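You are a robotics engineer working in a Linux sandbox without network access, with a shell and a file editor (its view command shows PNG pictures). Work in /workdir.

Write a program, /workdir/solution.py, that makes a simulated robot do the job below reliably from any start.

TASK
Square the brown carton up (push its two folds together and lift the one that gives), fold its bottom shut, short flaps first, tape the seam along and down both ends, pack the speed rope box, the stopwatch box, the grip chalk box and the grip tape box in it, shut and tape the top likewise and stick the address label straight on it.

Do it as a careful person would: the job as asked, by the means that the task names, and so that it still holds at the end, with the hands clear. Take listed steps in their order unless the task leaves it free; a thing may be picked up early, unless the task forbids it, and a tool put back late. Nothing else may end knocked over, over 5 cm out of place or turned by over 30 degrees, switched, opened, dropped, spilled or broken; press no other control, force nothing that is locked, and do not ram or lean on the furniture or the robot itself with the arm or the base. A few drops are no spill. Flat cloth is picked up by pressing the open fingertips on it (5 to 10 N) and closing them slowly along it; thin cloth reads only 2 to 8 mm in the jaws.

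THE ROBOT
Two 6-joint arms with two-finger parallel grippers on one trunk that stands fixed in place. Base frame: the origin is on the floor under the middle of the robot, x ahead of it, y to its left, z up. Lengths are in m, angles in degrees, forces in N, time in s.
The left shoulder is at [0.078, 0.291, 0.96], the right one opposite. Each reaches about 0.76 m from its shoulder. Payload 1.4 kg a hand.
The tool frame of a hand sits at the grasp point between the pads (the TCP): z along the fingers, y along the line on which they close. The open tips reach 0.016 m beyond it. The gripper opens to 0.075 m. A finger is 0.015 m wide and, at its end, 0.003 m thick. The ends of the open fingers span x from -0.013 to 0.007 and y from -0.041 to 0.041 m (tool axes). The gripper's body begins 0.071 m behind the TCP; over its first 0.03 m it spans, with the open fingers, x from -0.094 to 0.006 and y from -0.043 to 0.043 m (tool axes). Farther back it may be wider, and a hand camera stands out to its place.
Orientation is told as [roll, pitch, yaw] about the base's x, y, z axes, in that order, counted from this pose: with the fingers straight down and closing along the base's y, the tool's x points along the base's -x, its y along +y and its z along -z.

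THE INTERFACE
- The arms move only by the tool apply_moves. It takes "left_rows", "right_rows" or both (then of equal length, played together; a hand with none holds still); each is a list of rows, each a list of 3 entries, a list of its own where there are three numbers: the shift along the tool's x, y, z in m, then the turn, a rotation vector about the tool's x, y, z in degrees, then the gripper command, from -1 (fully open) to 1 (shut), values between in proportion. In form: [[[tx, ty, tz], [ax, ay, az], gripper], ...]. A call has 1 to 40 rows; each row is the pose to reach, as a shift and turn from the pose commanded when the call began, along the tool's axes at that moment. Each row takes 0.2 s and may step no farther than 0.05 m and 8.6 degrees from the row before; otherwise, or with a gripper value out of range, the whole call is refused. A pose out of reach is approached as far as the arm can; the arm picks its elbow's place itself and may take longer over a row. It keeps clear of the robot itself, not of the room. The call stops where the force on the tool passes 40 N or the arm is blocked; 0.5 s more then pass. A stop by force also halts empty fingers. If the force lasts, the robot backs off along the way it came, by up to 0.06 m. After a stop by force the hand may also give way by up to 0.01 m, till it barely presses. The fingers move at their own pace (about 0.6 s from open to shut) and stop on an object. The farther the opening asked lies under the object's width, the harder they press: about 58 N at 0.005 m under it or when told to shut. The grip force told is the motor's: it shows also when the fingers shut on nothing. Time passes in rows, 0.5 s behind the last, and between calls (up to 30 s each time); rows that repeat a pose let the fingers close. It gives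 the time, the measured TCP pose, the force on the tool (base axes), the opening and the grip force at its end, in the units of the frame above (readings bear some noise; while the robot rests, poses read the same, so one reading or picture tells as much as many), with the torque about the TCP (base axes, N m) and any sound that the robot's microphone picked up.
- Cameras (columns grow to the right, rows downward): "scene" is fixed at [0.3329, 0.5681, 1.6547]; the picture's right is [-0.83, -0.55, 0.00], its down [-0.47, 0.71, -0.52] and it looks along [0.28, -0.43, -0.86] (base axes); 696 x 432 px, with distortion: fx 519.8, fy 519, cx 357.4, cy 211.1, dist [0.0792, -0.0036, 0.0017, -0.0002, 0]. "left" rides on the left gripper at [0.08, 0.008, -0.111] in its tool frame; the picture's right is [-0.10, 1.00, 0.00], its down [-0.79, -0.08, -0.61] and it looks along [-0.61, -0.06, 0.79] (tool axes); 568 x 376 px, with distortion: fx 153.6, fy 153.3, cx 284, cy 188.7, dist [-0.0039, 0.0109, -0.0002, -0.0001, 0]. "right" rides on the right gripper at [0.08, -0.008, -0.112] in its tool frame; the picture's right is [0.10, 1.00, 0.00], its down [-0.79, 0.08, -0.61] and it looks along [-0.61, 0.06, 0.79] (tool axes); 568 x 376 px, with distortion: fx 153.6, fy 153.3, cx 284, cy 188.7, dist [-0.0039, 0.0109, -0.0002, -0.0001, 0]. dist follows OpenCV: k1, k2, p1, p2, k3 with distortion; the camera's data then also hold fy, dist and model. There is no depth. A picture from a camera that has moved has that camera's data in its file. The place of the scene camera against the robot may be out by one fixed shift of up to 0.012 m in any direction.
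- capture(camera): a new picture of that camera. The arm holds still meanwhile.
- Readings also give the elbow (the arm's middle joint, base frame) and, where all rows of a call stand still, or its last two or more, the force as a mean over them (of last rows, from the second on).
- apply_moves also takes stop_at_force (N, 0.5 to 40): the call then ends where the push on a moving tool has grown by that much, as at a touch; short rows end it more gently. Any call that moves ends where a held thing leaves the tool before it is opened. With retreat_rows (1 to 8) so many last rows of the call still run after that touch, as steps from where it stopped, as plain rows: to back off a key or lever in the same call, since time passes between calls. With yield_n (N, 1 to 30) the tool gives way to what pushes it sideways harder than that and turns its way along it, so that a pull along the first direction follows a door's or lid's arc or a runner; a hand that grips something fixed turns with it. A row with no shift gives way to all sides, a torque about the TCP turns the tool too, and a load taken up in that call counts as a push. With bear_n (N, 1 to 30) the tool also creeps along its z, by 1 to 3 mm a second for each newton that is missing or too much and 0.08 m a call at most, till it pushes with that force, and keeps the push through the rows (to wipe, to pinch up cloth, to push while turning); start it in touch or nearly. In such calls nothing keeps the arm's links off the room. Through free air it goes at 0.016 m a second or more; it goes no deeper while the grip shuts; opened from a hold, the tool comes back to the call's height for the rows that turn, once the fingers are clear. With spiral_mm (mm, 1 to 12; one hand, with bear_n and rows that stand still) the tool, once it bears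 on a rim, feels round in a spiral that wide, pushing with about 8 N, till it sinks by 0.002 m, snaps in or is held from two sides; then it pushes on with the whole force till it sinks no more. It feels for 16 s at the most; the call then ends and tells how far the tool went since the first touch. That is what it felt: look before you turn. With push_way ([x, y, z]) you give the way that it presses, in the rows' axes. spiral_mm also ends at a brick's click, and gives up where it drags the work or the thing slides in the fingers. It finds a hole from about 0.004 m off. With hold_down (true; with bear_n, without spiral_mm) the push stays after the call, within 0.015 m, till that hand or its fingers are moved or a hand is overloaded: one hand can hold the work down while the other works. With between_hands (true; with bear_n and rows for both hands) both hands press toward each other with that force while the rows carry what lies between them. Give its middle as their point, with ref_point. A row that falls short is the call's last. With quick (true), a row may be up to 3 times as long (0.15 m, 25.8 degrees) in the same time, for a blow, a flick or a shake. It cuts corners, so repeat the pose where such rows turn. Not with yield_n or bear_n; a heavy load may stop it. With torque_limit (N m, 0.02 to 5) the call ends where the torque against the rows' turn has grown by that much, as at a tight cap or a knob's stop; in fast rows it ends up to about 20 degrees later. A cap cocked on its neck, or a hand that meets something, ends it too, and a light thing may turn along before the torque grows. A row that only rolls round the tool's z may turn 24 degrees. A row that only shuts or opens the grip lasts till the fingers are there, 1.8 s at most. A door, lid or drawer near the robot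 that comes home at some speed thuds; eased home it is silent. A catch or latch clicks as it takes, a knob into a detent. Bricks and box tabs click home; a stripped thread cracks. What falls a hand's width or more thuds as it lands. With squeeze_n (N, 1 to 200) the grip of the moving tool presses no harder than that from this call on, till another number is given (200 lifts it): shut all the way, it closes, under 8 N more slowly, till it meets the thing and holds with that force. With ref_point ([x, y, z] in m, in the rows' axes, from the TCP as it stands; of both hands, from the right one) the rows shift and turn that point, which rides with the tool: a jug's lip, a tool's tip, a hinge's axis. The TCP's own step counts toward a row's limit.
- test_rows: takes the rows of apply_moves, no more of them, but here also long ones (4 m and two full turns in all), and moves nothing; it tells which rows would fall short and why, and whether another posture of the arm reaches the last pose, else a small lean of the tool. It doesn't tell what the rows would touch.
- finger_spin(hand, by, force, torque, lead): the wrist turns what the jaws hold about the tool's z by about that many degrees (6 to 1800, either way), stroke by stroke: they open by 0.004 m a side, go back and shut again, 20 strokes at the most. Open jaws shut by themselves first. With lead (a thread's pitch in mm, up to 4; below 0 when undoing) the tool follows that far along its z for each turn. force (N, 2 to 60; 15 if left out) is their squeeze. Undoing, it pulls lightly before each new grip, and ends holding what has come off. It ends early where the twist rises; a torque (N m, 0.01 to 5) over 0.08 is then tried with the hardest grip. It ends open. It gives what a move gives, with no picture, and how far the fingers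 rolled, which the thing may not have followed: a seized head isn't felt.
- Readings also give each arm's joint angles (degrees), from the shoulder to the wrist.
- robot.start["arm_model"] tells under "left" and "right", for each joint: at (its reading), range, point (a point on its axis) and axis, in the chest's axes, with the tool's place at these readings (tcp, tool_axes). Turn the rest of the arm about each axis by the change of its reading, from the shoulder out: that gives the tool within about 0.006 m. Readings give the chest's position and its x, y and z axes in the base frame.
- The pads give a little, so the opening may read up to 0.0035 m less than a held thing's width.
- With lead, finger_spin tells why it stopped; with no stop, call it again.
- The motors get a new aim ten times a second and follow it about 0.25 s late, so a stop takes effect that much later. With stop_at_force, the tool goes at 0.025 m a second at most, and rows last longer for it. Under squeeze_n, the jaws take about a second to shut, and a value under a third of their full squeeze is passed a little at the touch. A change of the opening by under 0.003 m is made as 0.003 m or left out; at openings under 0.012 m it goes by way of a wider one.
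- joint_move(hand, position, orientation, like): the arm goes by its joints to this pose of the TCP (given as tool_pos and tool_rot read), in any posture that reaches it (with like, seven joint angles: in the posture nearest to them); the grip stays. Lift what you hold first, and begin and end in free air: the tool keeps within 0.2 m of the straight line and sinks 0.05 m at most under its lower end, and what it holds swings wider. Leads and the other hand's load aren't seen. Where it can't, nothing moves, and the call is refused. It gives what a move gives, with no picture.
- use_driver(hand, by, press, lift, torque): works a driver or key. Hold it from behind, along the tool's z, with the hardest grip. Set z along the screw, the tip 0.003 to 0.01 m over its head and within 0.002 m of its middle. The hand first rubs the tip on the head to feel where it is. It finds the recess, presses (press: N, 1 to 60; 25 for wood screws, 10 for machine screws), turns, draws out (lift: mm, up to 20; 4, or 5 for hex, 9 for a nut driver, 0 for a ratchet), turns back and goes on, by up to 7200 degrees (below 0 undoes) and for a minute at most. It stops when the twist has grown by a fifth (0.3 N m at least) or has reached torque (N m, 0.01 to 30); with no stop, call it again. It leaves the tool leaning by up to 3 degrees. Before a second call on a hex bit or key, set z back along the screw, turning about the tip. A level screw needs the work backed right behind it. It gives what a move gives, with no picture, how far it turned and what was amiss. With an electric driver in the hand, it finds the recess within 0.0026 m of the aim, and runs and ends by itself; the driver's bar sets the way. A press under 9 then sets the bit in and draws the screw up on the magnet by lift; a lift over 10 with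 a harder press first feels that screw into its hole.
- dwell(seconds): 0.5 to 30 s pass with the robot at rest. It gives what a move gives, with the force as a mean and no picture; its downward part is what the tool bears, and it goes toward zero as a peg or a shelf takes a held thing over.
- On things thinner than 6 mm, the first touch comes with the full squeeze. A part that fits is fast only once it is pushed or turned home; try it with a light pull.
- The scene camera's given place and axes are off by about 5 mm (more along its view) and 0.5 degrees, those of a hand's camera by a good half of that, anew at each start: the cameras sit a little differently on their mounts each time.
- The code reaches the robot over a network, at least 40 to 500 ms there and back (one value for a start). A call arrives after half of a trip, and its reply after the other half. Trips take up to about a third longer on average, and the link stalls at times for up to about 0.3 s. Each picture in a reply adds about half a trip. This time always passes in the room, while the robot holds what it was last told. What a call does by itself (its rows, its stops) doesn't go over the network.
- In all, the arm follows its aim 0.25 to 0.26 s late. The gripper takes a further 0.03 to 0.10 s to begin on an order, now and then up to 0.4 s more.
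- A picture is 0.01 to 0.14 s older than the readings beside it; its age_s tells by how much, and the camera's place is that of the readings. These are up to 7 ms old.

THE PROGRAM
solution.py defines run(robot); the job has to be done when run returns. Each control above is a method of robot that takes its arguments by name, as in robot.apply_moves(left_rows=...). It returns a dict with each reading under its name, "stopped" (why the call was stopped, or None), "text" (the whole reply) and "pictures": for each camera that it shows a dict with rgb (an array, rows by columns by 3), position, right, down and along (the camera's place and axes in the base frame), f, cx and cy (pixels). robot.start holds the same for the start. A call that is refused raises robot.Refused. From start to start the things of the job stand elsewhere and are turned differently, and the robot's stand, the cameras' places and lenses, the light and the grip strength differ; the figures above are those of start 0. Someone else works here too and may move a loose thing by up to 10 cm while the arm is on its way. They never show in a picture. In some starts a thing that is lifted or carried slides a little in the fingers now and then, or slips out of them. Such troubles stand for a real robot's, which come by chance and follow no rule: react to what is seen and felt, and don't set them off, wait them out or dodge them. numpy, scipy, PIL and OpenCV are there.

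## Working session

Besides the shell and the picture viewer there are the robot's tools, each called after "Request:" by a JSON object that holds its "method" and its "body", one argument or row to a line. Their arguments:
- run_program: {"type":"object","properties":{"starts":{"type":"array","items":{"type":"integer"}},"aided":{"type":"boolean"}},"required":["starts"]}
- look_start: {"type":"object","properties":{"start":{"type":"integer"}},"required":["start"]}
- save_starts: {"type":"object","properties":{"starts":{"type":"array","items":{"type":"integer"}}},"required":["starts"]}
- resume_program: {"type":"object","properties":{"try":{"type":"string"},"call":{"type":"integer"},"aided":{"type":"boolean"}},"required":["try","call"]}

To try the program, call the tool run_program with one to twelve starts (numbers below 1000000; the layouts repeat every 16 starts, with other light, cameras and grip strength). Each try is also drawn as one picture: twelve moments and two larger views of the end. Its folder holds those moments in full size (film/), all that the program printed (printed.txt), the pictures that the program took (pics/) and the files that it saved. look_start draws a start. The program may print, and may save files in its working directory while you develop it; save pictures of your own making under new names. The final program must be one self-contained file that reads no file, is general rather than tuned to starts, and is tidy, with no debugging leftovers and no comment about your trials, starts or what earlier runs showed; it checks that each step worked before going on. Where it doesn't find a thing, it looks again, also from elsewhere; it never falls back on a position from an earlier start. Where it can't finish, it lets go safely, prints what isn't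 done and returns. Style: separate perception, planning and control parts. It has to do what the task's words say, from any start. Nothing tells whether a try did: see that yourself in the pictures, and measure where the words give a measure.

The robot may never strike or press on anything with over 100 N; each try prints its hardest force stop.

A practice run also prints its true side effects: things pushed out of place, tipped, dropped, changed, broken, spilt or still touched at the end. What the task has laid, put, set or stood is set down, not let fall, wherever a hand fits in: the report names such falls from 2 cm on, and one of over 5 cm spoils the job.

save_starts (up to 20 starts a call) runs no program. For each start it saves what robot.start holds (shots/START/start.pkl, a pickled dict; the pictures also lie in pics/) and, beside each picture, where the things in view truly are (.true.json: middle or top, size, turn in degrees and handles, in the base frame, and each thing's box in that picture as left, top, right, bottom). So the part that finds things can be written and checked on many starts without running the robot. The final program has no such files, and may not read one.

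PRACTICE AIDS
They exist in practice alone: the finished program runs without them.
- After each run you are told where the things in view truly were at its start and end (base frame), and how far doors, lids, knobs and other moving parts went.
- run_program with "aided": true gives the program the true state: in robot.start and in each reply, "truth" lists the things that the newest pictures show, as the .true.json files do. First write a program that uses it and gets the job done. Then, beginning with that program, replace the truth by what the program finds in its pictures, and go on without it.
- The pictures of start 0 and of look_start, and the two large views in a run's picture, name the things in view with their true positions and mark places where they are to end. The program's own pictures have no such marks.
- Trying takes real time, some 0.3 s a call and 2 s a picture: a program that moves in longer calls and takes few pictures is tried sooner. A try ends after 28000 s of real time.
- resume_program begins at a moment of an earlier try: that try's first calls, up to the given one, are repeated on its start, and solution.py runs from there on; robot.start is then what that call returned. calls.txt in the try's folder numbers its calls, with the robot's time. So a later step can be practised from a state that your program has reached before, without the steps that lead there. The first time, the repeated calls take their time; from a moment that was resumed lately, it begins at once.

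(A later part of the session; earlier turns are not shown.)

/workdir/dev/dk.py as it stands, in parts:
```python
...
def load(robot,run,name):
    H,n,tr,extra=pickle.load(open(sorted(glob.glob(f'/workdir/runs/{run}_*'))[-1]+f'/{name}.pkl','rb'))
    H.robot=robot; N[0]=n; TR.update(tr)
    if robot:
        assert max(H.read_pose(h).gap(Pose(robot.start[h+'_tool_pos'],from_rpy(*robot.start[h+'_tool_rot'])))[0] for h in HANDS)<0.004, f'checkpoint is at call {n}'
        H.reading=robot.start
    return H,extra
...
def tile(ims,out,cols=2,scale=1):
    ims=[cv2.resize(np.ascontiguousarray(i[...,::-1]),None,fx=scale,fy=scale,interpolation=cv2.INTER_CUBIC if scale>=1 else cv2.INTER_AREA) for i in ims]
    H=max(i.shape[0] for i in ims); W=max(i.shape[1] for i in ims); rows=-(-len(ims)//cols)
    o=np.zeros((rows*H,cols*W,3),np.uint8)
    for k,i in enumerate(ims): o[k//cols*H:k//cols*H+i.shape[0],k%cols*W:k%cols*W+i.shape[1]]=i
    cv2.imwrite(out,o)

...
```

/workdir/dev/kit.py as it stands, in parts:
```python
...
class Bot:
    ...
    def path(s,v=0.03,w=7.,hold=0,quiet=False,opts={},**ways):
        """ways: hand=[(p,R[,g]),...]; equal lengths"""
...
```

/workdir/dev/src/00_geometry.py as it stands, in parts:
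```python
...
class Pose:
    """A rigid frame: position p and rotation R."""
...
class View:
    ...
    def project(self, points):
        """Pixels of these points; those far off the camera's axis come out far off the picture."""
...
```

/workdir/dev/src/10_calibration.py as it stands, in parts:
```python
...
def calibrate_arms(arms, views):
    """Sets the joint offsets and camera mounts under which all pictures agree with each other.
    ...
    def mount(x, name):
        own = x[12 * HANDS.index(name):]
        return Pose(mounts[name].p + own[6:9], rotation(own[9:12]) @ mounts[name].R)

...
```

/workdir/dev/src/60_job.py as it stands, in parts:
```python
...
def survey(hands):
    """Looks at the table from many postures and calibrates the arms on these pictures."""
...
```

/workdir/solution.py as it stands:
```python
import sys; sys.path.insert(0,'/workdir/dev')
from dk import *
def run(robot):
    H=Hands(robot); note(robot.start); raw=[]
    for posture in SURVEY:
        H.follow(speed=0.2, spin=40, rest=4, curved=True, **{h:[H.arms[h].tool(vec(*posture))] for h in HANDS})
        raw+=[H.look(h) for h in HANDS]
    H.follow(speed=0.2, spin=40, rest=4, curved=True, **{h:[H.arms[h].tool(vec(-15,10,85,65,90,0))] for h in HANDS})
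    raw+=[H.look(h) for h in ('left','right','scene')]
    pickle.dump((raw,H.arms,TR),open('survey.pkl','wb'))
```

Request:
{"method": "run_program", "body": {
  "starts": [8,9,10,11,12,13,14,15],
  "aided": true
}}

```text
start 8: the program ran to its end; ended at 49 s after 37 calls; force stops 0; side effects: none; picture: runs/079_start8/film.png
truly, at the start (base frame, m): brown carton middle [0.39, 0.089, 0.724], turned -19.0 degrees; speed rope box middle [0.444, 0.363, 0.738], turned 121.0 degrees; brown carton inside top [0.377, 0.049, 0.8], turned -19.0 degrees; stopwatch box middle [0.288, 0.41, 0.734], turned 177.0 degrees; grip chalk box middle [0.266, 0.265, 0.738], turned -44.0 degrees; grip tape box middle [0.566, 0.263, 0.737], turned -171.0 degrees; address label middle [0.589, -0.187, 0.795], turned -101.0 degrees; red tape gun middle [0.516, -0.394, 0.749], turned 14.0 degrees; brown carton left top flap middle [0.393, 0.175, 0.73], turned to 0.0 degrees (shut 90.0, open 0.0); brown carton front top flap middle [0.418, 0.171, 0.724], turned to 0.0 degrees (shut 90.0, open 0.0); game ball middle [0.305, -0.665, 0.733], turned 90.0 degrees; rod grip middle [0.395, -0.692, 0.73], turned -32.0 degrees; brown carton left wall middle [0.367, 0.097, 0.73], turned to 2.0 degrees (shut 90.0, open 0.0); label feeder middle [0.629, -0.195, 0.757], turned -101.0 degrees; bearing clip middle [0.305, -0.729, 0.729], turned -90.0 degrees; striker rod middle [0.49, -0.742, 0.763], turned 90.0 degrees
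truly, at the end (base frame, m): brown carton middle [0.39, 0.089, 0.724], turned -19.0 degrees; speed rope box middle [0.444, 0.363, 0.738], turned 121.0 degrees; brown carton inside top [0.377, 0.049, 0.8], turned -19.0 degrees; stopwatch box middle [0.288, 0.41, 0.734], turned 177.0 degrees; grip chalk box middle [0.266, 0.265, 0.738], turned -44.0 degrees; grip tape box middle [0.566, 0.263, 0.737], turned -171.0 degrees; address label middle [0.589, -0.187, 0.795], turned -101.0 degrees; red tape gun middle [0.516, -0.394, 0.749], turned 14.0 degrees; brown carton left top flap middle [0.393, 0.175, 0.73], turned to 0.0 degrees (shut 90.0, open 0.0); brown carton front top flap middle [0.418, 0.171, 0.724], turned to 0.0 degrees (shut 90.0, open 0.0); game ball middle [0.305, -0.665, 0.733], turned 90.0 degrees; label feeder middle [0.629, -0.195, 0.757], turned -101.0 degrees; brown carton left wall middle [0.367, 0.097, 0.73], turned to 2.0 degrees (shut 90.0, open 0.0); rod grip middle [0.395, -0.692, 0.73], turned -32.0 degrees; brown carton back top flap middle [0.56, 0.122, 0.733], turned to 0.0 degrees (shut 90.0, open 0.0); striker rod middle [0.49, -0.742, 0.763], turned 90.0 degrees
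truly, parts that move: brown carton left top flap turns from 90 (shut) to 0 (open) degrees: 0 at the start, 0 to 0 on the way, 0 at the end; brown carton front top flap turns from 90 (shut) to 0 (open) degrees: 0 at the start, 0 to 0 on the way, 0 at the end; brown carton left wall turns from 90 (shut) to 0 (open) degrees: 2 at the start, 2 to 2 on the way, 2 at the end; brown carton back top flap turns from 90 (shut) to 0 (open) degrees: 0 at the start, 0 to 0 on the way, 0 at the end; brown carton left bottom flap turns from 90 (shut) to 0 (open) degrees: 0 at the start, 0 to 0 on the way, 0 at the end; brown carton front bottom flap turns from 90 (shut) to 0 (open) degrees: 0 at the start, 0 to 0 on the way, 0 at the end; brown carton back bottom flap turns from 90 (shut) to 0 (open) degrees: 0 at the start, 0 to 0 on the way, 0 at the end; brown carton back wall turns from 90 (shut) to 0 (open) degrees: 178 at the start, 178 to 178 on the way, 178 at the end

start 9: the program ran to its end; ended at 47 s after 37 calls; force stops 0; side effects: none; picture: runs/079_start9/film.png
truly, at the start (base frame, m): brown carton middle [0.385, 0.005, 0.724], turned -90.0 degrees; speed rope box middle [0.447, 0.346, 0.738], turned 101.0 degrees; brown carton inside top [0.343, 0.005, 0.8], turned -90.0 degrees; stopwatch box middle [0.315, 0.2, 0.734], turned 3.0 degrees; grip chalk box middle [0.476, 0.181, 0.738], turned 15.0 degrees; grip tape box middle [0.598, 0.126, 0.737], turned -85.0 degrees; address label middle [0.586, -0.26, 0.795], turned -90.0 degrees; red tape gun middle [0.414, -0.426, 0.749], turned 10.0 degrees; brown carton left bottom flap middle [0.303, 0.03, 0.73], turned to 0.0 degrees (shut 90.0, open 0.0); brown carton left wall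 middle [0.385, 0.03, 0.73], turned to 2.0 degrees (shut 90.0, open 0.0); brown carton front bottom flap middle [0.299, 0.005, 0.724], turned to 0.0 degrees (shut 90.0, open 0.0); brown carton left top flap middle [0.467, 0.03, 0.73], turned to 0.0 degrees (shut 90.0, open 0.0); brown carton front top flap middle [0.471, 0.005, 0.724], turned to 0.0 degrees (shut 90.0, open 0.0); brown carton right bottom flap middle [0.303, -0.17, 0.726], turned to -0.0 degrees (shut 90.0, open 0.0); game ball middle [0.305, -0.715, 0.733], turned 90.0 degrees; brown carton right wall middle [0.385, -0.17, 0.726], turned to 2.0 degrees (shut 90.0, open 0.0)
truly, at the end (base frame, m): brown carton middle [0.385, 0.005, 0.724], turned -90.0 degrees; speed rope box middle [0.447, 0.346, 0.738], turned 101.0 degrees; brown carton inside top [0.343, 0.005, 0.8], turned -90.0 degrees; stopwatch box middle [0.315, 0.2, 0.734], turned 3.0 degrees; grip chalk box middle [0.476, 0.181, 0.738], turned 15.0 degrees; grip tape box middle [0.598, 0.126, 0.737], turned -85.0 degrees; address label middle [0.586, -0.26, 0.795], turned -90.0 degrees; red tape gun middle [0.414, -0.426, 0.749], turned 10.0 degrees; brown carton right wall middle [0.385, -0.17, 0.726], turned to 2.0 degrees (shut 90.0, open 0.0); label feeder middle [0.626, -0.26, 0.757], turned -90.0 degrees; brown carton right top flap middle [0.468, -0.17, 0.726], turned to -0.0 degrees (shut 90.0, open 0.0); brown carton back wall middle [0.385, -0.145, 0.733], turned to 178.0 degrees (shut 90.0, open 0.0); brown carton back top flap middle [0.471, -0.145, 0.733], turned to 0.0 degrees (shut 90.0, open 0.0); brown carton back bottom flap middle [0.299, -0.145, 0.733], turned to 0.0 degrees (shut 90.0, open 0.0); game ball middle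 [0.305, -0.715, 0.733], turned 90.0 degrees; rod grip middle [0.395, -0.742, 0.73], turned -32.0 degrees
truly, parts that move: brown carton left bottom flap turns from 90 (shut) to 0 (open) degrees: 0 at the start, 0 to 0 on the way, 0 at the end; brown carton left wall turns from 90 (shut) to 0 (open) degrees: 2 at the start, 2 to 2 on the way, 2 at the end; brown carton front bottom flap turns from 90 (shut) to 0 (open) degrees: 0 at the start, 0 to 0 on the way, 0 at the end; brown carton left top flap turns from 90 (shut) to 0 (open) degrees: 0 at the start, 0 to 0 on the way, 0 at the end; brown carton front top flap turns from 90 (shut) to 0 (open) degrees: 0 at the start, 0 to 0 on the way, 0 at the end; brown carton right bottom flap turns from 90 (shut) to 0 (open) degrees: -0 at the start, -0 to -0 on the way, -0 at the end; brown carton right wall turns from 90 (shut) to 0 (open) degrees: 2 at the start, 2 to 2 on the way, 2 at the end; brown carton back wall turns from 90 (shut) to 0 (open) degrees: 178 at the start, 178 to 178 on the way, 178 at the end

start 10: the program ran to its end; ended at 45 s after 37 calls; force stops 0; side effects: none; picture: runs/079_start10/film.png
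truly, at the start (base frame, m): brown carton middle [0.423, -0.068, 0.724], turned -94.0 degrees; speed rope box middle [0.388, 0.155, 0.738], turned 1.0 degrees; brown carton inside top [0.381, -0.065, 0.8], turned -94.0 degrees; stopwatch box middle [0.612, 0.281, 0.734], turned -6.0 degrees; grip chalk box middle [0.568, 0.14, 0.738], turned 2.0 degrees; grip tape box middle [0.684, -0.065, 0.737], turned 67.0 degrees; address label middle [0.737, -0.311, 0.795], turned -117.0 degrees; brown carton back bottom flap middle [0.328, -0.212, 0.733], turned to 0.0 degrees (shut 90.0, open 0.0); brown carton back wall middle [0.414, -0.218, 0.733], turned to 178.0 degrees (shut 90.0, open 0.0); brown carton front bottom flap middle [0.337, -0.063, 0.724], turned to 0.0 degrees (shut 90.0, open 0.0); brown carton left bottom flap middle [0.343, -0.038, 0.73], turned to 0.0 degrees (shut 90.0, open 0.0); brown carton back top flap middle [0.5, -0.223, 0.733], turned to 0.0 degrees (shut 90.0, open 0.0); brown carton left wall middle [0.425, -0.043, 0.73], turned to 2.0 degrees (shut 90.0, open 0.0); brown carton front top flap middle [0.51, -0.073, 0.724], turned to 0.0 degrees (shut 90.0, open 0.0); brown carton left top flap middle [0.507, -0.048, 0.73], turned to 0.0 degrees (shut 90.0, open 0.0)
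truly, at the end (base frame, m): brown carton middle [0.423, -0.068, 0.724], turned -94.0 degrees; speed rope box middle [0.388, 0.155, 0.738], turned 1.0 degrees; stopwatch box middle [0.612, 0.281, 0.734], turned -6.0 degrees; grip chalk box middle [0.568, 0.14, 0.738], turned 2.0 degrees; grip tape box middle [0.684, -0.065, 0.737], turned 67.0 degrees; address label middle [0.737, -0.311, 0.795], turned -117.0 degrees; brown carton right wall middle [0.413, -0.243, 0.726], turned to 2.0 degrees (shut 90.0, open 0.0); brown carton back wall middle [0.414, -0.218, 0.733], turned to 178.0 degrees (shut 90.0, open 0.0); red tape gun middle [0.571, -0.505, 0.749], turned 4.0 degrees; brown carton back bottom flap middle [0.328, -0.212, 0.733], turned to 0.0 degrees (shut 90.0, open 0.0); brown carton back top flap middle [0.5, -0.223, 0.733], turned to 0.0 degrees (shut 90.0, open 0.0)
truly, parts that move: brown carton back bottom flap turns from 90 (shut) to 0 (open) degrees: 0 at the start, 0 to 0 on the way, 0 at the end; brown carton back wall turns from 90 (shut) to 0 (open) degrees: 178 at the start, 178 to 178 on the way, 178 at the end; brown carton front bottom flap turns from 90 (shut) to 0 (open) degrees: 0 at the start, 0 to 0 on the way, 0 at the end; brown carton left bottom flap turns from 90 (shut) to 0 (open) degrees: 0 at the start, 0 to 0 on the way, 0 at the end; brown carton back top flap turns from 90 (shut) to 0 (open) degrees: 0 at the start, 0 to 0 on the way, 0 at the end; brown carton left wall turns from 90 (shut) to 0 (open) degrees: 2 at the start, 2 to 2 on the way, 2 at the end; brown carton front top flap turns from 90 (shut) to 0 (open) degrees: 0 at the start, 0 to 0 on the way, 0 at the end; brown carton left top flap turns from 90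 (shut) to 0 (open) degrees: 0 at the start, 0 to 0 on the way, 0 at the end

start 11: the program ran to its end; ended at 46 s after 37 calls; force stops 0; side effects: none; picture: runs/079_start11/film.png
truly, at the start (base frame, m): brown carton middle [0.441, 0.006, 0.724], turned -88.0 degrees; speed rope box middle [0.506, 0.332, 0.738], turned 135.0 degrees; brown carton inside top [0.399, 0.004, 0.8], turned -88.0 degrees; stopwatch box middle [0.53, 0.17, 0.735], turned -103.0 degrees; grip chalk box middle [0.704, 0.21, 0.738], turned 110.0 degrees; grip tape box middle [0.709, -0.061, 0.737], turned -12.0 degrees; address label middle [0.737, -0.268, 0.795], turned -71.0 degrees; brown carton back bottom flap middle [0.361, -0.148, 0.733], turned to 0.0 degrees (shut 90.0, open 0.0); brown carton right bottom flap middle [0.366, -0.173, 0.726], turned to -0.0 degrees (shut 90.0, open 0.0); brown carton front bottom flap middle [0.355, 0.002, 0.724], turned to 0.0 degrees (shut 90.0, open 0.0); brown carton back wall middle [0.447, -0.144, 0.733], turned to 178.0 degrees (shut 90.0, open 0.0); brown carton left bottom flap middle [0.358, 0.027, 0.73], turned to 0.0 degrees (shut 90.0, open 0.0); brown carton right wall middle [0.448, -0.17, 0.726], turned to 2.0 degrees (shut 90.0, open 0.0); brown carton left wall middle [0.44, 0.031, 0.73], turned to 2.0 degrees (shut 90.0, open 0.0); brown carton back top flap middle [0.534, -0.141, 0.733], turned to 0.0 degrees (shut 90.0, open 0.0); brown carton right top flap middle [0.531, -0.166, 0.726], turned to -0.0 degrees (shut 90.0, open 0.0)
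truly, at the end (base frame, m): brown carton middle [0.441, 0.006, 0.724], turned -88.0 degrees; speed rope box middle [0.506, 0.332, 0.738], turned 135.0 degrees; brown carton inside top [0.399, 0.004, 0.8], turned -88.0 degrees; stopwatch box middle [0.53, 0.17, 0.735], turned -103.0 degrees; grip chalk box middle [0.704, 0.21, 0.738], turned 110.0 degrees; grip tape box middle [0.709, -0.061, 0.737], turned -12.0 degrees; address label middle [0.737, -0.268, 0.795], turned -71.0 degrees; red tape gun middle [0.522, -0.423, 0.749], turned 7.0 degrees; brown carton right bottom flap middle [0.366, -0.173, 0.726], turned to -0.0 degrees (shut 90.0, open 0.0); brown carton right wall middle [0.448, -0.17, 0.726], turned to 2.0 degrees (shut 90.0, open 0.0); brown carton back bottom flap middle [0.361, -0.148, 0.733], turned to 0.0 degrees (shut 90.0, open 0.0); brown carton back wall middle [0.447, -0.144, 0.733], turned to 178.0 degrees (shut 90.0, open 0.0); brown carton right top flap middle [0.531, -0.166, 0.726], turned to -0.0 degrees (shut 90.0, open 0.0); brown carton back top flap middle [0.534, -0.141, 0.733], turned to 0.0 degrees (shut 90.0, open 0.0); game ball middle [0.405, -0.715, 0.733], turned 90.0 degrees
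truly, parts that move: brown carton back bottom flap turns from 90 (shut) to 0 (open) degrees: 0 at the start, 0 to 0 on the way, 0 at the end; brown carton right bottom flap turns from 90 (shut) to 0 (open) degrees: -0 at the start, -0 to -0 on the way, -0 at the end; brown carton front bottom flap turns from 90 (shut) to 0 (open) degrees: 0 at the start, 0 to 0 on the way, 0 at the end; brown carton back wall turns from 90 (shut) to 0 (open) degrees: 178 at the start, 178 to 178 on the way, 178 at the end; brown carton left bottom flap turns from 90 (shut) to 0 (open) degrees: 0 at the start, 0 to 0 on the way, 0 at the end; brown carton right wall turns from 90 (shut) to 0 (open) degrees: 2 at the start, 2 to 2 on the way, 2 at the end; brown carton left wall turns from 90 (shut) to 0 (open) degrees: 2 at the start, 2 to 2 on the way, 2 at the end; brown carton back top flap turns from 90 (shut) to 0 (open) degrees: 0 at the start, 0 to 0 on the way, 0 at the end

start 12: the program ran to its end; ended at 42 s after 37 calls; force stops 0; side effects: none; picture: runs/079_start12/film.png
truly, at the start (base frame, m): brown carton middle [0.404, -0.101, 0.724], turned -85.0 degrees; speed rope box middle [0.399, 0.189, 0.738], turned -15.0 degrees; brown carton inside top [0.362, -0.105, 0.8], turned -85.0 degrees; stopwatch box middle [0.326, 0.07, 0.734], turned 14.0 degrees; grip chalk box middle [0.511, 0.079, 0.738], turned 163.0 degrees; grip tape box middle [0.606, -0.246, 0.738], turned -134.0 degrees; address label middle [0.67, -0.438, 0.795], turned -81.0 degrees; brown carton back bottom flap middle [0.33, -0.258, 0.733], turned to 0.0 degrees (shut 90.0, open 0.0); brown carton right bottom flap middle [0.336, -0.283, 0.726], turned to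 -0.0 degrees (shut 90.0, open 0.0); brown carton back wall middle [0.416, -0.251, 0.733], turned to 178.0 degrees (shut 90.0, open 0.0); brown carton front bottom flap middle [0.318, -0.108, 0.724], turned to 0.0 degrees (shut 90.0, open 0.0); brown carton left bottom flap middle [0.32, -0.083, 0.73], turned to 0.0 degrees (shut 90.0, open 0.0); brown carton left wall middle [0.402, -0.076, 0.73], turned to 2.0 degrees (shut 90.0, open 0.0); brown carton back top flap middle [0.502, -0.244, 0.733], turned to 0.0 degrees (shut 90.0, open 0.0); brown carton front top flap middle [0.49, -0.095, 0.724], turned to 0.0 degrees (shut 90.0, open 0.0); brown carton left top flap middle [0.484, -0.07, 0.73], turned to 0.0 degrees (shut 90.0, open 0.0)
truly, at the end (base frame, m): brown carton middle [0.404, -0.101, 0.724], turned -85.0 degrees; speed rope box middle [0.399, 0.189, 0.738], turned -15.0 degrees; brown carton inside top [0.362, -0.105, 0.8], turned -85.0 degrees; stopwatch box middle [0.326, 0.07, 0.734], turned 14.0 degrees; grip chalk box middle [0.511, 0.079, 0.738], turned 163.0 degrees; grip tape box middle [0.606, -0.246, 0.738], turned -134.0 degrees; address label middle [0.67, -0.438, 0.795], turned -81.0 degrees; brown carton back wall middle [0.416, -0.251, 0.733], turned to 178.0 degrees (shut 90.0, open 0.0); brown carton right bottom flap middle [0.336, -0.283, 0.726], turned to -0.0 degrees (shut 90.0, open 0.0); brown carton back bottom flap middle [0.33, -0.258, 0.733], turned to 0.0 degrees (shut 90.0, open 0.0); red tape gun middle [0.461, -0.564, 0.749], turned 24.0 degrees; brown carton back top flap middle [0.502, -0.244, 0.733], turned to 0.0 degrees (shut 90.0, open 0.0); label feeder middle [0.71, -0.432, 0.757], turned -81.0 degrees;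 brown carton front bottom flap middle [0.318, -0.108, 0.724], turned to 0.0 degrees (shut 90.0, open 0.0); brown carton left wall middle [0.402, -0.076, 0.73], turned to 2.0 degrees (shut 90.0, open 0.0); brown carton front top flap middle [0.49, -0.095, 0.724], turned to 0.0 degrees (shut 90.0, open 0.0)
truly, parts that move: brown carton back bottom flap turns from 90 (shut) to 0 (open) degrees: 0 at the start, 0 to 0 on the way, 0 at the end; brown carton right bottom flap turns from 90 (shut) to 0 (open) degrees: -0 at the start, -0 to -0 on the way, -0 at the end; brown carton back wall turns from 90 (shut) to 0 (open) degrees: 178 at the start, 178 to 178 on the way, 178 at the end; brown carton front bottom flap turns from 90 (shut) to 0 (open) degrees: 0 at the start, 0 to 0 on the way, 0 at the end; brown carton left bottom flap turns from 90 (shut) to 0 (open) degrees: 0 at the start, 0 to 0 on the way, 0 at the end; brown carton left wall turns from 90 (shut) to 0 (open) degrees: 2 at the start, 2 to 2 on the way, 2 at the end; brown carton back top flap turns from 90 (shut) to 0 (open) degrees: 0 at the start, 0 to 0 on the way, 0 at the end; brown carton front top flap turns from 90 (shut) to 0 (open) degrees: 0 at the start, 0 to 0 on the way, 0 at the end

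start 13: the program ran to its end; ended at 54 s after 37 calls; force stops 0; side effects: none; picture: runs/079_start13/film.png
truly, at the start (base frame, m): brown carton middle [0.402, 0.04, 0.724], turned -74.0 degrees; speed rope box middle [0.36, 0.389, 0.738], turned -102.0 degrees; brown carton inside top [0.361, 0.029, 0.8], turned -74.0 degrees; stopwatch box middle [0.279, 0.241, 0.734], turned -53.0 degrees; grip chalk box middle [0.454, 0.314, 0.738], turned -107.0 degrees; grip tape box middle [0.518, 0.232, 0.737], turned 2.0 degrees; address label middle [0.62, -0.181, 0.795], turned -97.0 degrees; brown carton back bottom flap middle [0.359, -0.128, 0.733], turned to 0.0 degrees (shut 90.0, open 0.0); brown carton front bottom flap middle [0.319, 0.017, 0.724], turned to 0.0 degrees (shut 90.0, open 0.0); brown carton back wall middle [0.443, -0.104, 0.733], turned to 178.0 degrees (shut 90.0, open 0.0); brown carton left bottom flap middle [0.315, 0.042, 0.73], turned to 0.0 degrees (shut 90.0, open 0.0); brown carton left wall middle [0.395, 0.064, 0.73], turned to 2.0 degrees (shut 90.0, open 0.0); brown carton back top flap middle [0.526, -0.08, 0.733], turned to 0.0 degrees (shut 90.0, open 0.0); brown carton front top flap middle [0.485, 0.064, 0.724], turned to 0.0 degrees (shut 90.0, open 0.0); brown carton left top flap middle [0.474, 0.087, 0.73], turned to 0.0 degrees (shut 90.0, open 0.0); red tape gun middle [0.467, -0.393, 0.749], turned 18.0 degrees
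truly, at the end (base frame, m): brown carton middle [0.402, 0.04, 0.724], turned -74.0 degrees; speed rope box middle [0.36, 0.389, 0.738], turned -102.0 degrees; brown carton inside top [0.361, 0.029, 0.8], turned -74.0 degrees; stopwatch box middle [0.279, 0.241, 0.734], turned -53.0 degrees; grip chalk box middle [0.454, 0.314, 0.738], turned -107.0 degrees; grip tape box middle [0.518, 0.232, 0.737], turned 2.0 degrees; address label middle [0.62, -0.181, 0.795], turned -97.0 degrees; red tape gun middle [0.467, -0.393, 0.749], turned 18.0 degrees; brown carton right bottom flap middle [0.37, -0.151, 0.726], turned to -0.0 degrees (shut 90.0, open 0.0); brown carton back bottom flap middle [0.359, -0.128, 0.733], turned to 0.0 degrees (shut 90.0, open 0.0); brown carton right wall middle [0.449, -0.128, 0.726], turned to 2.0 degrees (shut 90.0, open 0.0); brown carton back wall middle [0.443, -0.104, 0.733], turned to 178.0 degrees (shut 90.0, open 0.0); game ball middle [0.305, -0.665, 0.733], turned 90.0 degrees; rod grip middle [0.395, -0.692, 0.73], turned -32.0 degrees; label feeder middle [0.66, -0.187, 0.757], turned -97.0 degrees; brown carton left top flap middle [0.474, 0.087, 0.73], turned to 0.0 degrees (shut 90.0, open 0.0)
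truly, parts that move: brown carton back bottom flap turns from 90 (shut) to 0 (open) degrees: 0 at the start, 0 to 0 on the way, 0 at the end; brown carton front bottom flap turns from 90 (shut) to 0 (open) degrees: 0 at the start, 0 to 0 on the way, 0 at the end; brown carton back wall turns from 90 (shut) to 0 (open) degrees: 178 at the start, 178 to 178 on the way, 178 at the end; brown carton left bottom flap turns from 90 (shut) to 0 (open) degrees: 0 at the start, 0 to 0 on the way, 0 at the end; brown carton left wall turns from 90 (shut) to 0 (open) degrees: 2 at the start, 2 to 2 on the way, 2 at the end; brown carton back top flap turns from 90 (shut) to 0 (open) degrees: 0 at the start, 0 to 0 on the way, 0 at the end; brown carton front top flap turns from 90 (shut) to 0 (open) degrees: 0 at the start, 0 to 0 on the way, 0 at the end; brown carton left top flap turns from 90 (shut) to 0 (open) degrees: 0 at the start, 0 to 0 on the way, 0 at the end

start 14: the program ran to its end; ended at 40 s after 37 calls; force stops 0; side effects: none; picture: runs/079_start14/film.png
truly, at the start (base frame, m): speed rope box middle [0.452, 0.237, 0.738], turned 102.0 degrees; brown carton inside top [0.511, -0.134, 0.8], turned -120.0 degrees; stopwatch box middle [0.707, 0.259, 0.734], turned 60.0 degrees; grip chalk box middle [0.615, 0.142, 0.738], turned 45.0 degrees; grip tape box middle [0.742, 0.14, 0.737], turned -109.0 degrees; address label middle [0.802, -0.301, 0.795], turned -109.0 degrees; brown carton back bottom flap middle [0.398, -0.242, 0.733], turned to 0.0 degrees (shut 90.0, open 0.0); brown carton right bottom flap middle [0.389, -0.266, 0.726], turned to -0.0 degrees (shut 90.0, open 0.0); brown carton front bottom flap middle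 [0.473, -0.112, 0.724], turned to 0.0 degrees (shut 90.0, open 0.0); brown carton left bottom flap middle [0.489, -0.092, 0.73], turned to 0.0 degrees (shut 90.0, open 0.0); brown carton back wall middle [0.473, -0.285, 0.733], turned to 178.0 degrees (shut 90.0, open 0.0); brown carton left wall middle [0.56, -0.133, 0.73], turned to 2.0 degrees (shut 90.0, open 0.0); brown carton back top flap middle [0.548, -0.328, 0.733], turned to 0.0 degrees (shut 90.0, open 0.0); brown carton front top flap middle [0.623, -0.198, 0.724], turned to 0.0 degrees (shut 90.0, open 0.0); brown carton left top flap middle [0.632, -0.174, 0.73], turned to 0.0 degrees (shut 90.0, open 0.0)
truly, at the end (base frame, m): brown carton middle [0.548, -0.155, 0.724], turned -120.0 degrees; speed rope box middle [0.452, 0.237, 0.738], turned 102.0 degrees; brown carton inside top [0.511, -0.134, 0.8], turned -120.0 degrees; stopwatch box middle [0.707, 0.259, 0.734], turned 60.0 degrees; grip chalk box middle [0.615, 0.142, 0.738], turned 45.0 degrees; grip tape box middle [0.742, 0.14, 0.737], turned -109.0 degrees; address label middle [0.802, -0.301, 0.795], turned -109.0 degrees; brown carton right wall middle [0.46, -0.307, 0.726], turned to 2.0 degrees (shut 90.0, open 0.0); brown carton back wall middle [0.473, -0.285, 0.733], turned to 178.0 degrees (shut 90.0, open 0.0); brown carton right bottom flap middle [0.389, -0.266, 0.726], turned to -0.0 degrees (shut 90.0, open 0.0); brown carton back bottom flap middle [0.398, -0.242, 0.733], turned to 0.0 degrees (shut 90.0, open 0.0); brown carton back top flap middle [0.548, -0.328, 0.733], turned to 0.0 degrees (shut 90.0, open 0.0); red tape gun middle [0.544, -0.493, 0.749], turned 10.0 degrees; brown carton front bottom flap middle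 [0.473, -0.112, 0.724], turned to 0.0 degrees (shut 90.0, open 0.0); brown carton front top flap middle [0.623, -0.198, 0.724], turned to 0.0 degrees (shut 90.0, open 0.0); brown carton left wall middle [0.56, -0.133, 0.73], turned to 2.0 degrees (shut 90.0, open 0.0)
truly, parts that move: brown carton back bottom flap turns from 90 (shut) to 0 (open) degrees: 0 at the start, 0 to 0 on the way, 0 at the end; brown carton right bottom flap turns from 90 (shut) to 0 (open) degrees: -0 at the start, -0 to -0 on the way, -0 at the end; brown carton front bottom flap turns from 90 (shut) to 0 (open) degrees: 0 at the start, 0 to 0 on the way, 0 at the end; brown carton left bottom flap turns from 90 (shut) to 0 (open) degrees: 0 at the start, 0 to 0 on the way, 0 at the end; brown carton back wall turns from 90 (shut) to 0 (open) degrees: 178 at the start, 178 to 178 on the way, 178 at the end; brown carton left wall turns from 90 (shut) to 0 (open) degrees: 2 at the start, 2 to 2 on the way, 2 at the end; brown carton back top flap turns from 90 (shut) to 0 (open) degrees: 0 at the start, 0 to 0 on the way, 0 at the end; brown carton front top flap turns from 90 (shut) to 0 (open) degrees: 0 at the start, 0 to 0 on the way, 0 at the end

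start 15: the program ran to its end; ended at 40 s after 37 calls; force stops 0; side effects: none; picture: runs/079_start15/film.png
truly, at the start (base frame, m): brown carton middle [0.488, -0.127, 0.724], turned -91.0 degrees; speed rope box middle [0.411, 0.294, 0.738], turned 156.0 degrees; brown carton inside top [0.446, -0.126, 0.8], turned -91.0 degrees; stopwatch box middle [0.414, 0.172, 0.734], turned 153.0 degrees; grip chalk box middle [0.531, 0.101, 0.74], turned -50.0 degrees; grip tape box middle [0.661, 0.208, 0.737], turned -159.0 degrees; address label middle [0.706, -0.279, 0.795], turned -99.0 degrees; brown carton left bottom flap middle [0.406, -0.1, 0.73], turned to 0.0 degrees (shut 90.0, open 0.0); brown carton back bottom flap middle [0.398, -0.275, 0.733], turned to 0.0 degrees (shut 90.0, open 0.0); brown carton left wall middle [0.488, -0.102, 0.73], turned to 2.0 degrees (shut 90.0, open 0.0); brown carton front bottom flap middle [0.402, -0.125, 0.724], turned to 0.0 degrees (shut 90.0, open 0.0); red tape gun middle [0.501, -0.509, 0.749], turned 22.0 degrees; brown carton left top flap middle [0.571, -0.104, 0.73], turned to 0.0 degrees (shut 90.0, open 0.0); brown carton back wall middle [0.484, -0.277, 0.733], turned to 178.0 degrees (shut 90.0, open 0.0); brown carton front top flap middle [0.574, -0.129, 0.724], turned to 0.0 degrees (shut 90.0, open 0.0); game ball middle [0.405, -0.765, 0.733], turned 90.0 degrees
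truly, at the end (base frame, m): brown carton middle [0.488, -0.127, 0.724], turned -91.0 degrees; speed rope box middle [0.411, 0.294, 0.738], turned 156.0 degrees; brown carton inside top [0.446, -0.126, 0.8], turned -91.0 degrees; stopwatch box middle [0.414, 0.172, 0.734], turned 153.0 degrees; grip chalk box middle [0.531, 0.101, 0.74], turned -50.0 degrees; grip tape box middle [0.661, 0.208, 0.737], turned -159.0 degrees; address label middle [0.706, -0.279, 0.795], turned -99.0 degrees; brown carton back bottom flap middle [0.398, -0.275, 0.733], turned to 0.0 degrees (shut 90.0, open 0.0); red tape gun middle [0.501, -0.509, 0.749], turned 22.0 degrees; brown carton back wall middle [0.484, -0.277, 0.733], turned to 178.0 degrees (shut 90.0, open 0.0); brown carton back top flap middle [0.571, -0.279, 0.733], turned to 0.0 degrees (shut 90.0, open 0.0); brown carton front bottom flap middle [0.402, -0.125, 0.724], turned to 0.0 degrees (shut 90.0, open 0.0); brown carton left bottom flap middle [0.406, -0.1, 0.73], turned to 0.0 degrees (shut 90.0, open 0.0); brown carton left wall middle [0.488, -0.102, 0.73], turned to 2.0 degrees (shut 90.0, open 0.0); brown carton front top flap middle [0.574, -0.129, 0.724], turned to 0.0 degrees (shut 90.0, open 0.0); brown carton left top flap middle [0.571, -0.104, 0.73], turned to 0.0 degrees (shut 90.0, open 0.0)
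truly, parts that move: brown carton left bottom flap turns from 90 (shut) to 0 (open) degrees: 0 at the start, 0 to 0 on the way, 0 at the end; brown carton back bottom flap turns from 90 (shut) to 0 (open) degrees: 0 at the start, 0 to 0 on the way, 0 at the end; brown carton left wall turns from 90 (shut) to 0 (open) degrees: 2 at the start, 2 to 2 on the way, 2 at the end; brown carton front bottom flap turns from 90 (shut) to 0 (open) degrees: 0 at the start, 0 to 0 on the way, 0 at the end; brown carton left top flap turns from 90 (shut) to 0 (open) degrees: 0 at the start, 0 to 0 on the way, 0 at the end; brown carton back wall turns from 90 (shut) to 0 (open) degrees: 178 at the start, 178 to 178 on the way, 178 at the end; brown carton front top flap turns from 90 (shut) to 0 (open) degrees: 0 at the start, 0 to 0 on the way, 0 at the end; brown carton back top flap turns from 90 (shut) to 0 (open) degrees: 0 at the start, 0 to 0 on the way, 0 at the end
```

```bash
cd /workdir
cat > dev/sv.py <<'E'
import sys; sys.path.insert(0,'/workdir/dev')
from dk import *
def raw(k): return pickle.load(open(f'/workdir/runs/{"078" if k<8 else "079"}_start{k}/survey.pkl','rb'))
def calibrated(k,redo=False):
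    f=f'/tmp/sv{k}.pkl'
    if redo or not os.path.exists(f):
        V,arms,T=raw(k); t=time.time(); n=calibrate_arms(arms,V[:24]); print(k,n,round(time.time()-t,1),[a.offsets.round(1).tolist() for a in arms.values()])
        pickle.dump((V,arms,T),open(f,'wb'))
    return pickle.load(open(f,'rb'))
if __name__=='__main__':
    for k in range(16): calibrated(k,True)
    tile([calibrated(k)[0][i].rgb[::-1,::-1] for k,i in zip(range(16),[8,9,10,11,12,13,6,7]*2)],'/workdir/v/a.png',4,0.8)
E
python3 dev/sv.py
```

```text
0 936 2.1 [[0.5, 0.2, -0.4, -1.1, -0.5, 1.5], [-1.2, 0.5, -0.2, 1.3, -2.8, 1.9]]
1 964 2.0 [[1.0, -0.1, -0.5, -2.5, 0.0, 1.1], [0.2, 0.6, -0.4, 1.0, 4.0, -2.3]]
2 1086 2.0 [[-0.1, 0.3, -0.2, -0.1, -1.8, 1.1], [0.4, 0.4, 0.0, -0.7, 1.7, 1.8]]
3 846 2.1 [[0.1, 0.3, -0.6, -1.0, 0.1, -1.8], [0.5, 0.2, -0.3, -1.9, -0.3, -0.4]]
4 709 1.9 [[-0.2, 0.3, -0.4, -1.7, -0.7, -0.7], [-0.3, 0.9, -0.2, -3.1, -1.5, -0.2]]
5 1621 2.1 [[1.0, 0.6, -0.8, -2.6, 0.1, 1.7], [-1.1, 0.5, -0.3, -1.0, -1.4, 0.4]]
6 1327 2.0 [[0.1, 0.6, -0.5, -2.2, -0.1, -0.9], [-0.0, 0.6, -0.4, -1.6, -0.2, -0.4]]
7 983 2.0 [[1.4, 0.4, -0.2, -2.0, 1.5, -2.0], [-1.1, 1.1, -0.1, 1.1, -0.8, -1.6]]
8 1014 2.0 [[-0.9, 0.2, 0.5, 4.8, -0.2, -0.5], [1.0, 0.2, 0.1, -0.5, -1.4, -2.6]]
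9 1523 2.2 [[-0.8, 0.9, -0.1, 1.1, -3.1, -3.3], [0.1, 0.6, 0.1, -0.6, -0.7, 1.6]]
10 684 2.0 [[-0.5, 0.3, -0.2, 0.0, 0.6, 3.1], [0.4, 0.6, -0.4, -3.2, -1.1, 4.1]]
11 958 2.0 [[0.8, 0.6, -0.3, -2.4, -0.7, -0.8], [-0.7, 0.9, -0.4, 0.5, 0.5, 2.3]]
12 1084 2.0 [[1.5, 0.6, 0.1, -4.1, 1.5, -3.0], [-1.4, 0.8, -0.4, 1.7, -1.0, -1.2]]
13 1537 2.1 [[0.5, 0.6, -0.6, -0.8, -3.2, 3.9], [-1.4, 0.4, 0.1, 2.8, -0.1, -0.7]]
14 642 2.1 [[0.4, 0.2, -0.2, -2.3, 1.7, 0.7], [-0.3, 0.7, -0.4, 0.8, -0.3, 1.1]]
15 1167 2.1 [[0.2, 1.0, -0.2, -2.6, -4.3, 2.5], [-0.8, 0.7, 0.1, -0.5, -0.2, -2.6]]
```

View /workdir/v/a.png

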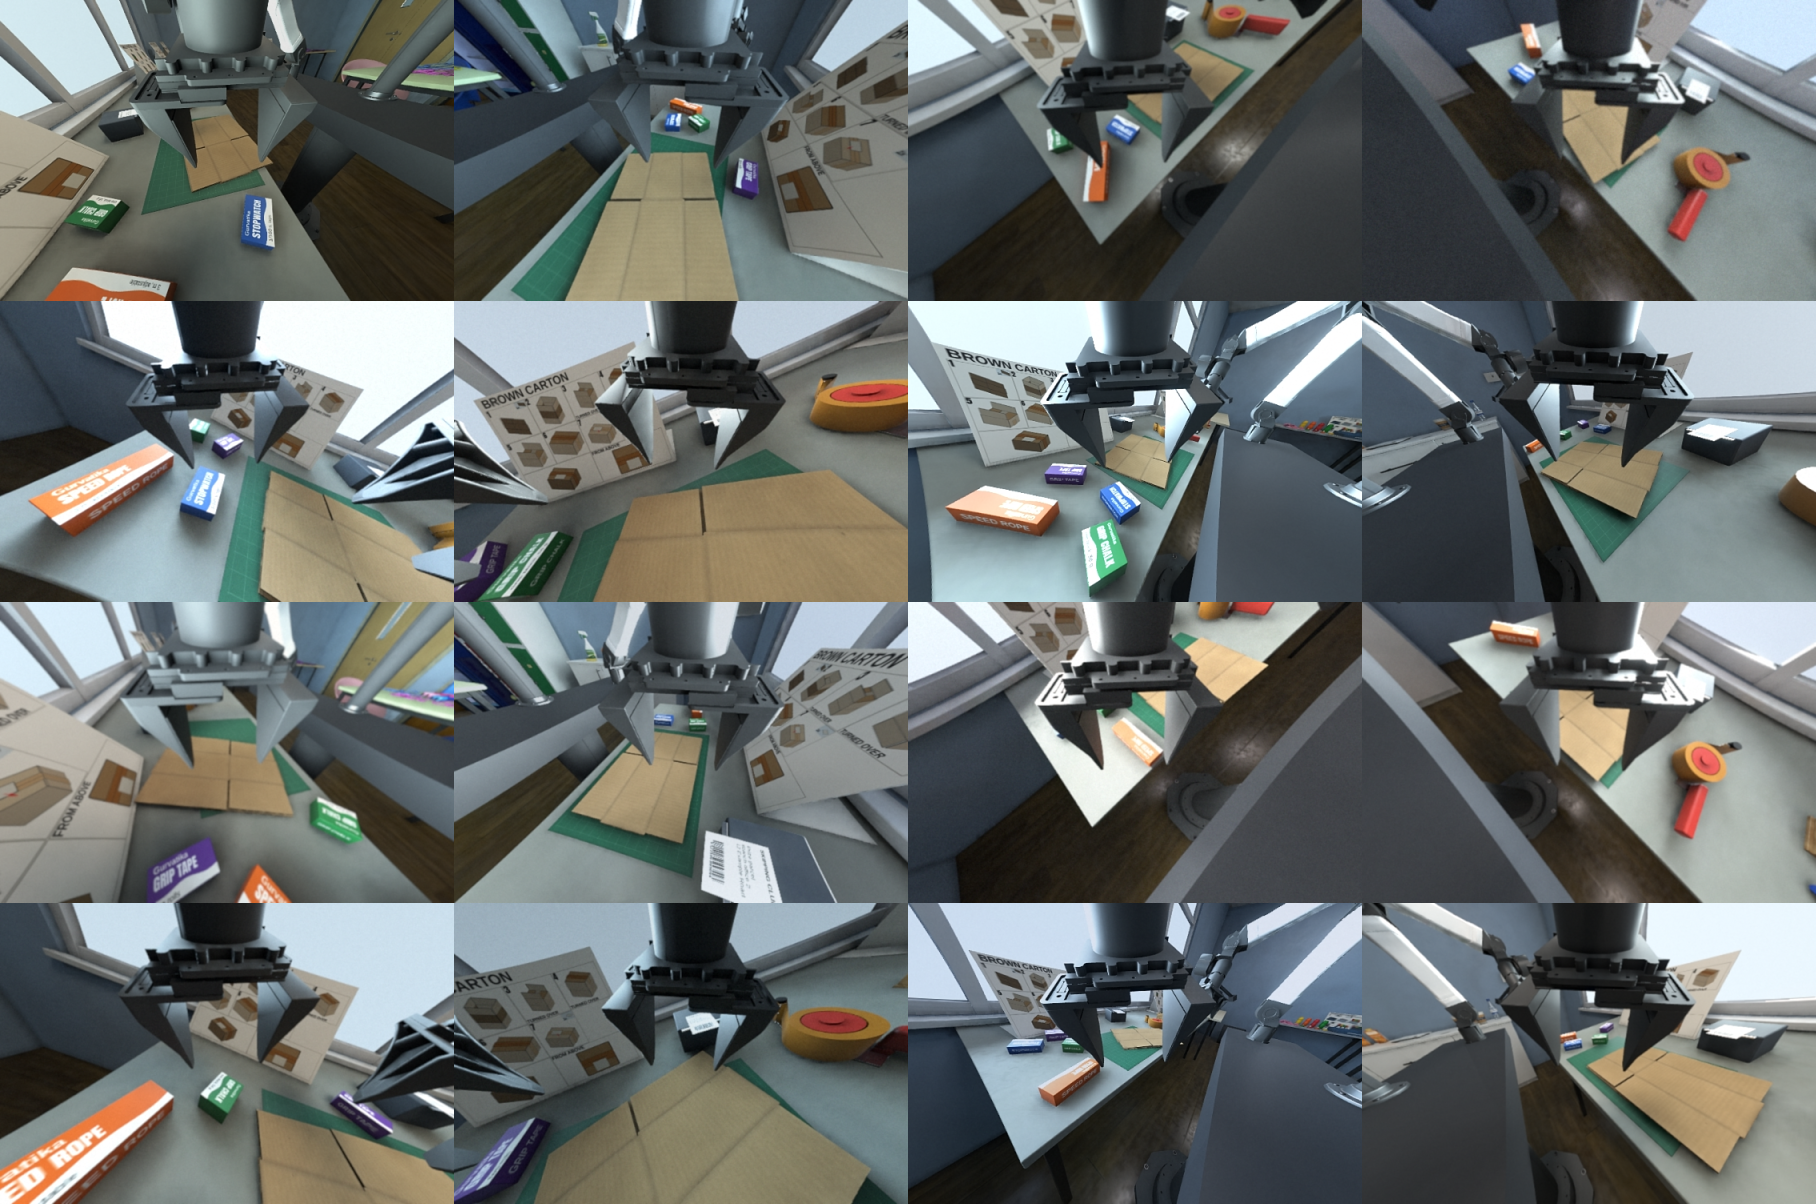

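```bash
cd /workdir; sed -n 1,20p dev/an29.py; python3 - <<'E'
import sys; sys.path.insert(0,'/workdir/dev')
from sv import *
V,arms,T=calibrated(9)
g=T['red tape gun']; G=Pose(g['centre'],rz(g['yaw']))
ims=[]
def local(v,F,x0,x1,y0,y1,z,res=0.001):
    Xx,Yy=np.meshgrid(np.arange(x0,x1,res),np.arange(y1,y0,-res))
    uv=v.project(F.at(np.stack([Xx,Yy,np.full_like(Xx,z)],-1))).astype(np.float32)
    im=cv2.remap(v.rgb,uv[...,0],uv[...,1],cv2.INTER_CUBIC)
    for x in np.arange(-0.3,0.3,0.05):
        for y in np.arange(-0.3,0.3,0.05): cv2.circle(im,(int(round((x-x0)/res)),int(round((y1-y)/res))),1+(abs(x)+abs(y)<1e-6),(0,255,255),-1)
    return im
for k,i in ((9,1),(9,3),(9,15),(9,19)):
    ims.append(local(V[i],G,-0.2,0.2,-0.1,0.1,0.029))
V,arms,T=calibrated(6); g=T['red tape gun']; G=Pose(g['centre'],rz(g['yaw']))
for i in (5,15): ims.append(local(V[i],G,-0.2,0.2,-0.1,0.1,0.011))
tile(ims,'v/a.png',3,1.3)
E
```

```text
import sys; sys.path.insert(0,'/workdir/dev')
from fl import *
import itertools
def dense(V,n=6):
    V=np.array(V,float); o=[V]
    for a,b in itertools.combinations(V,2): o.append(a+np.linspace(0,1,n+2)[1:-1,None]*(b-a))
    return np.vstack(o)
def handpts(opening):
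    o=opening/2; P=[]
    for s in (-1,1): P.append(dense([(x,s*(o+y),0.016) for x in(-0.0075,0.0075) for y in (0,0.003)]+[(x,s*(o+y),-0.071) for x in(-0.072,0.004) for y in (0,0.027)],14))
    P.append(dense([(x,y,z) for x in(-0.094,0.006) for y in(-0.057,0.057) for z in(-0.071,-0.1)]))
    P.append(dense([(x,y,z) for x,z in((0.06,-0.125),(0.097,-0.098),(0.112,-0.12),(0.075,-0.15)) for y in(-0.022,0.022)]))
    P.append(dense([(x,y,z) for x in(-0.108,0.0) for y in(-0.03,0.03) for z in(-0.138,-0.2)]))
    return np.vstack(P)
def plates(B,ang):
    o=[]
    for i in range(4):
        F=hinge(B,i); half=0.1 if i%2 else 0.075
        o.append((F@Pose((0,0,0.0375),np.eye(3)) if not ang[i] else F@Pose(FREE,rx(-ang[i]))@Pose((0,0,0.0375)),A(half,0.002,0.0375)))
        o.append((F@Pose((0,0,-0.046)),A(half,0.002,0.046)))
```

View /workdir/v/a.png

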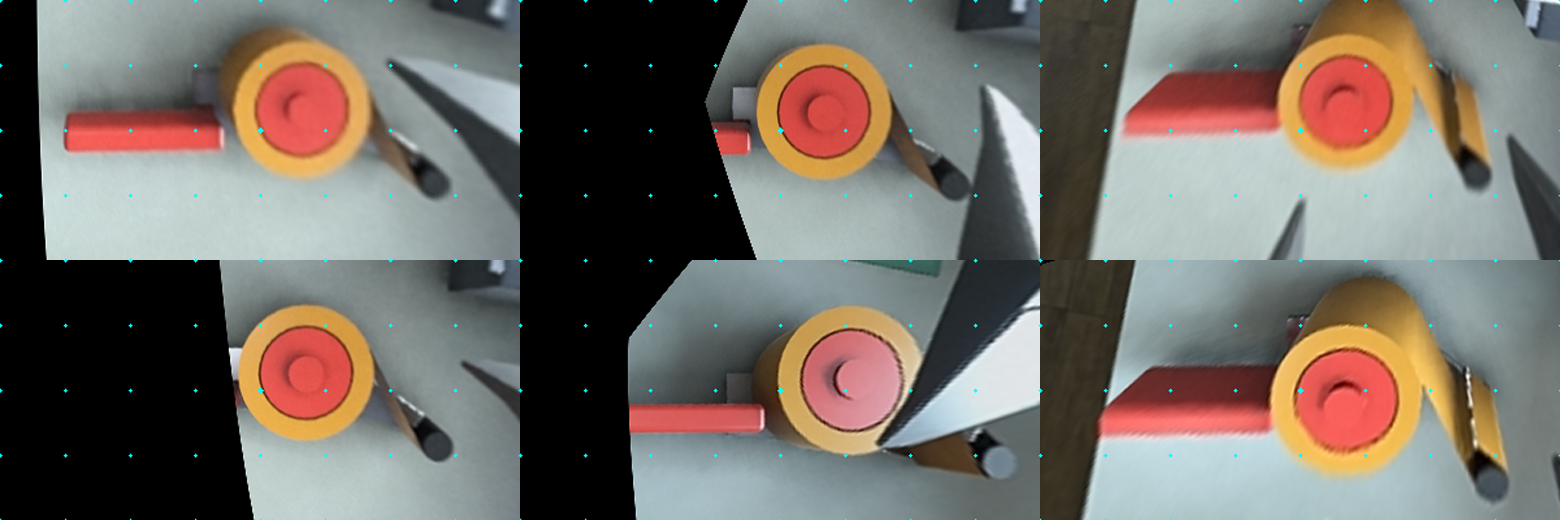

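```bash
cd /workdir; python3 - <<'E'
import sys; sys.path.insert(0,'/workdir/dev')
from sv import *
for h,(o,m) in pickle.load(open('dev/cal/9.pkl','rb')).items(): print(h,o.round(2),m.p)
V,arms,T=calibrated(9)
for h in HANDS: print(h,arms[h].offsets.round(2),arms[h].mount.p)
print(T['red tape gun'])
E
ls dev/cal; grep -l "dev/cal" runs/*/solution.py | head -3
```

```text
left [-0.81  0.79 -0.3   0.88 -3.11 -3.29] [ 0.0812  0.0083 -0.114 ]
right [ 0.02  0.64  0.29 -1.02 -0.77  1.72] [ 0.0805 -0.0083 -0.113 ]
left [-0.76  0.86 -0.12  1.12 -3.11 -3.26] [ 0.0815  0.008  -0.1161]
right [ 0.09  0.61  0.07 -0.57 -0.69  1.56] [ 0.0808 -0.008  -0.1139]
{'name': 'red tape gun', 'centre': [0.414, -0.426, 0.749], 'size': [0.307, 0.125, 0.058], 'yaw': 10.0, 'tilt': 0, 'foot_top_z': [0.72, 0.778], 'handles': [[0.325, -0.459, 0.749]], 'n': 37}
4.pkl
9.pkl
trunk.pkl
runs/006_start4/solution.py
runs/006_start9/solution.py
```

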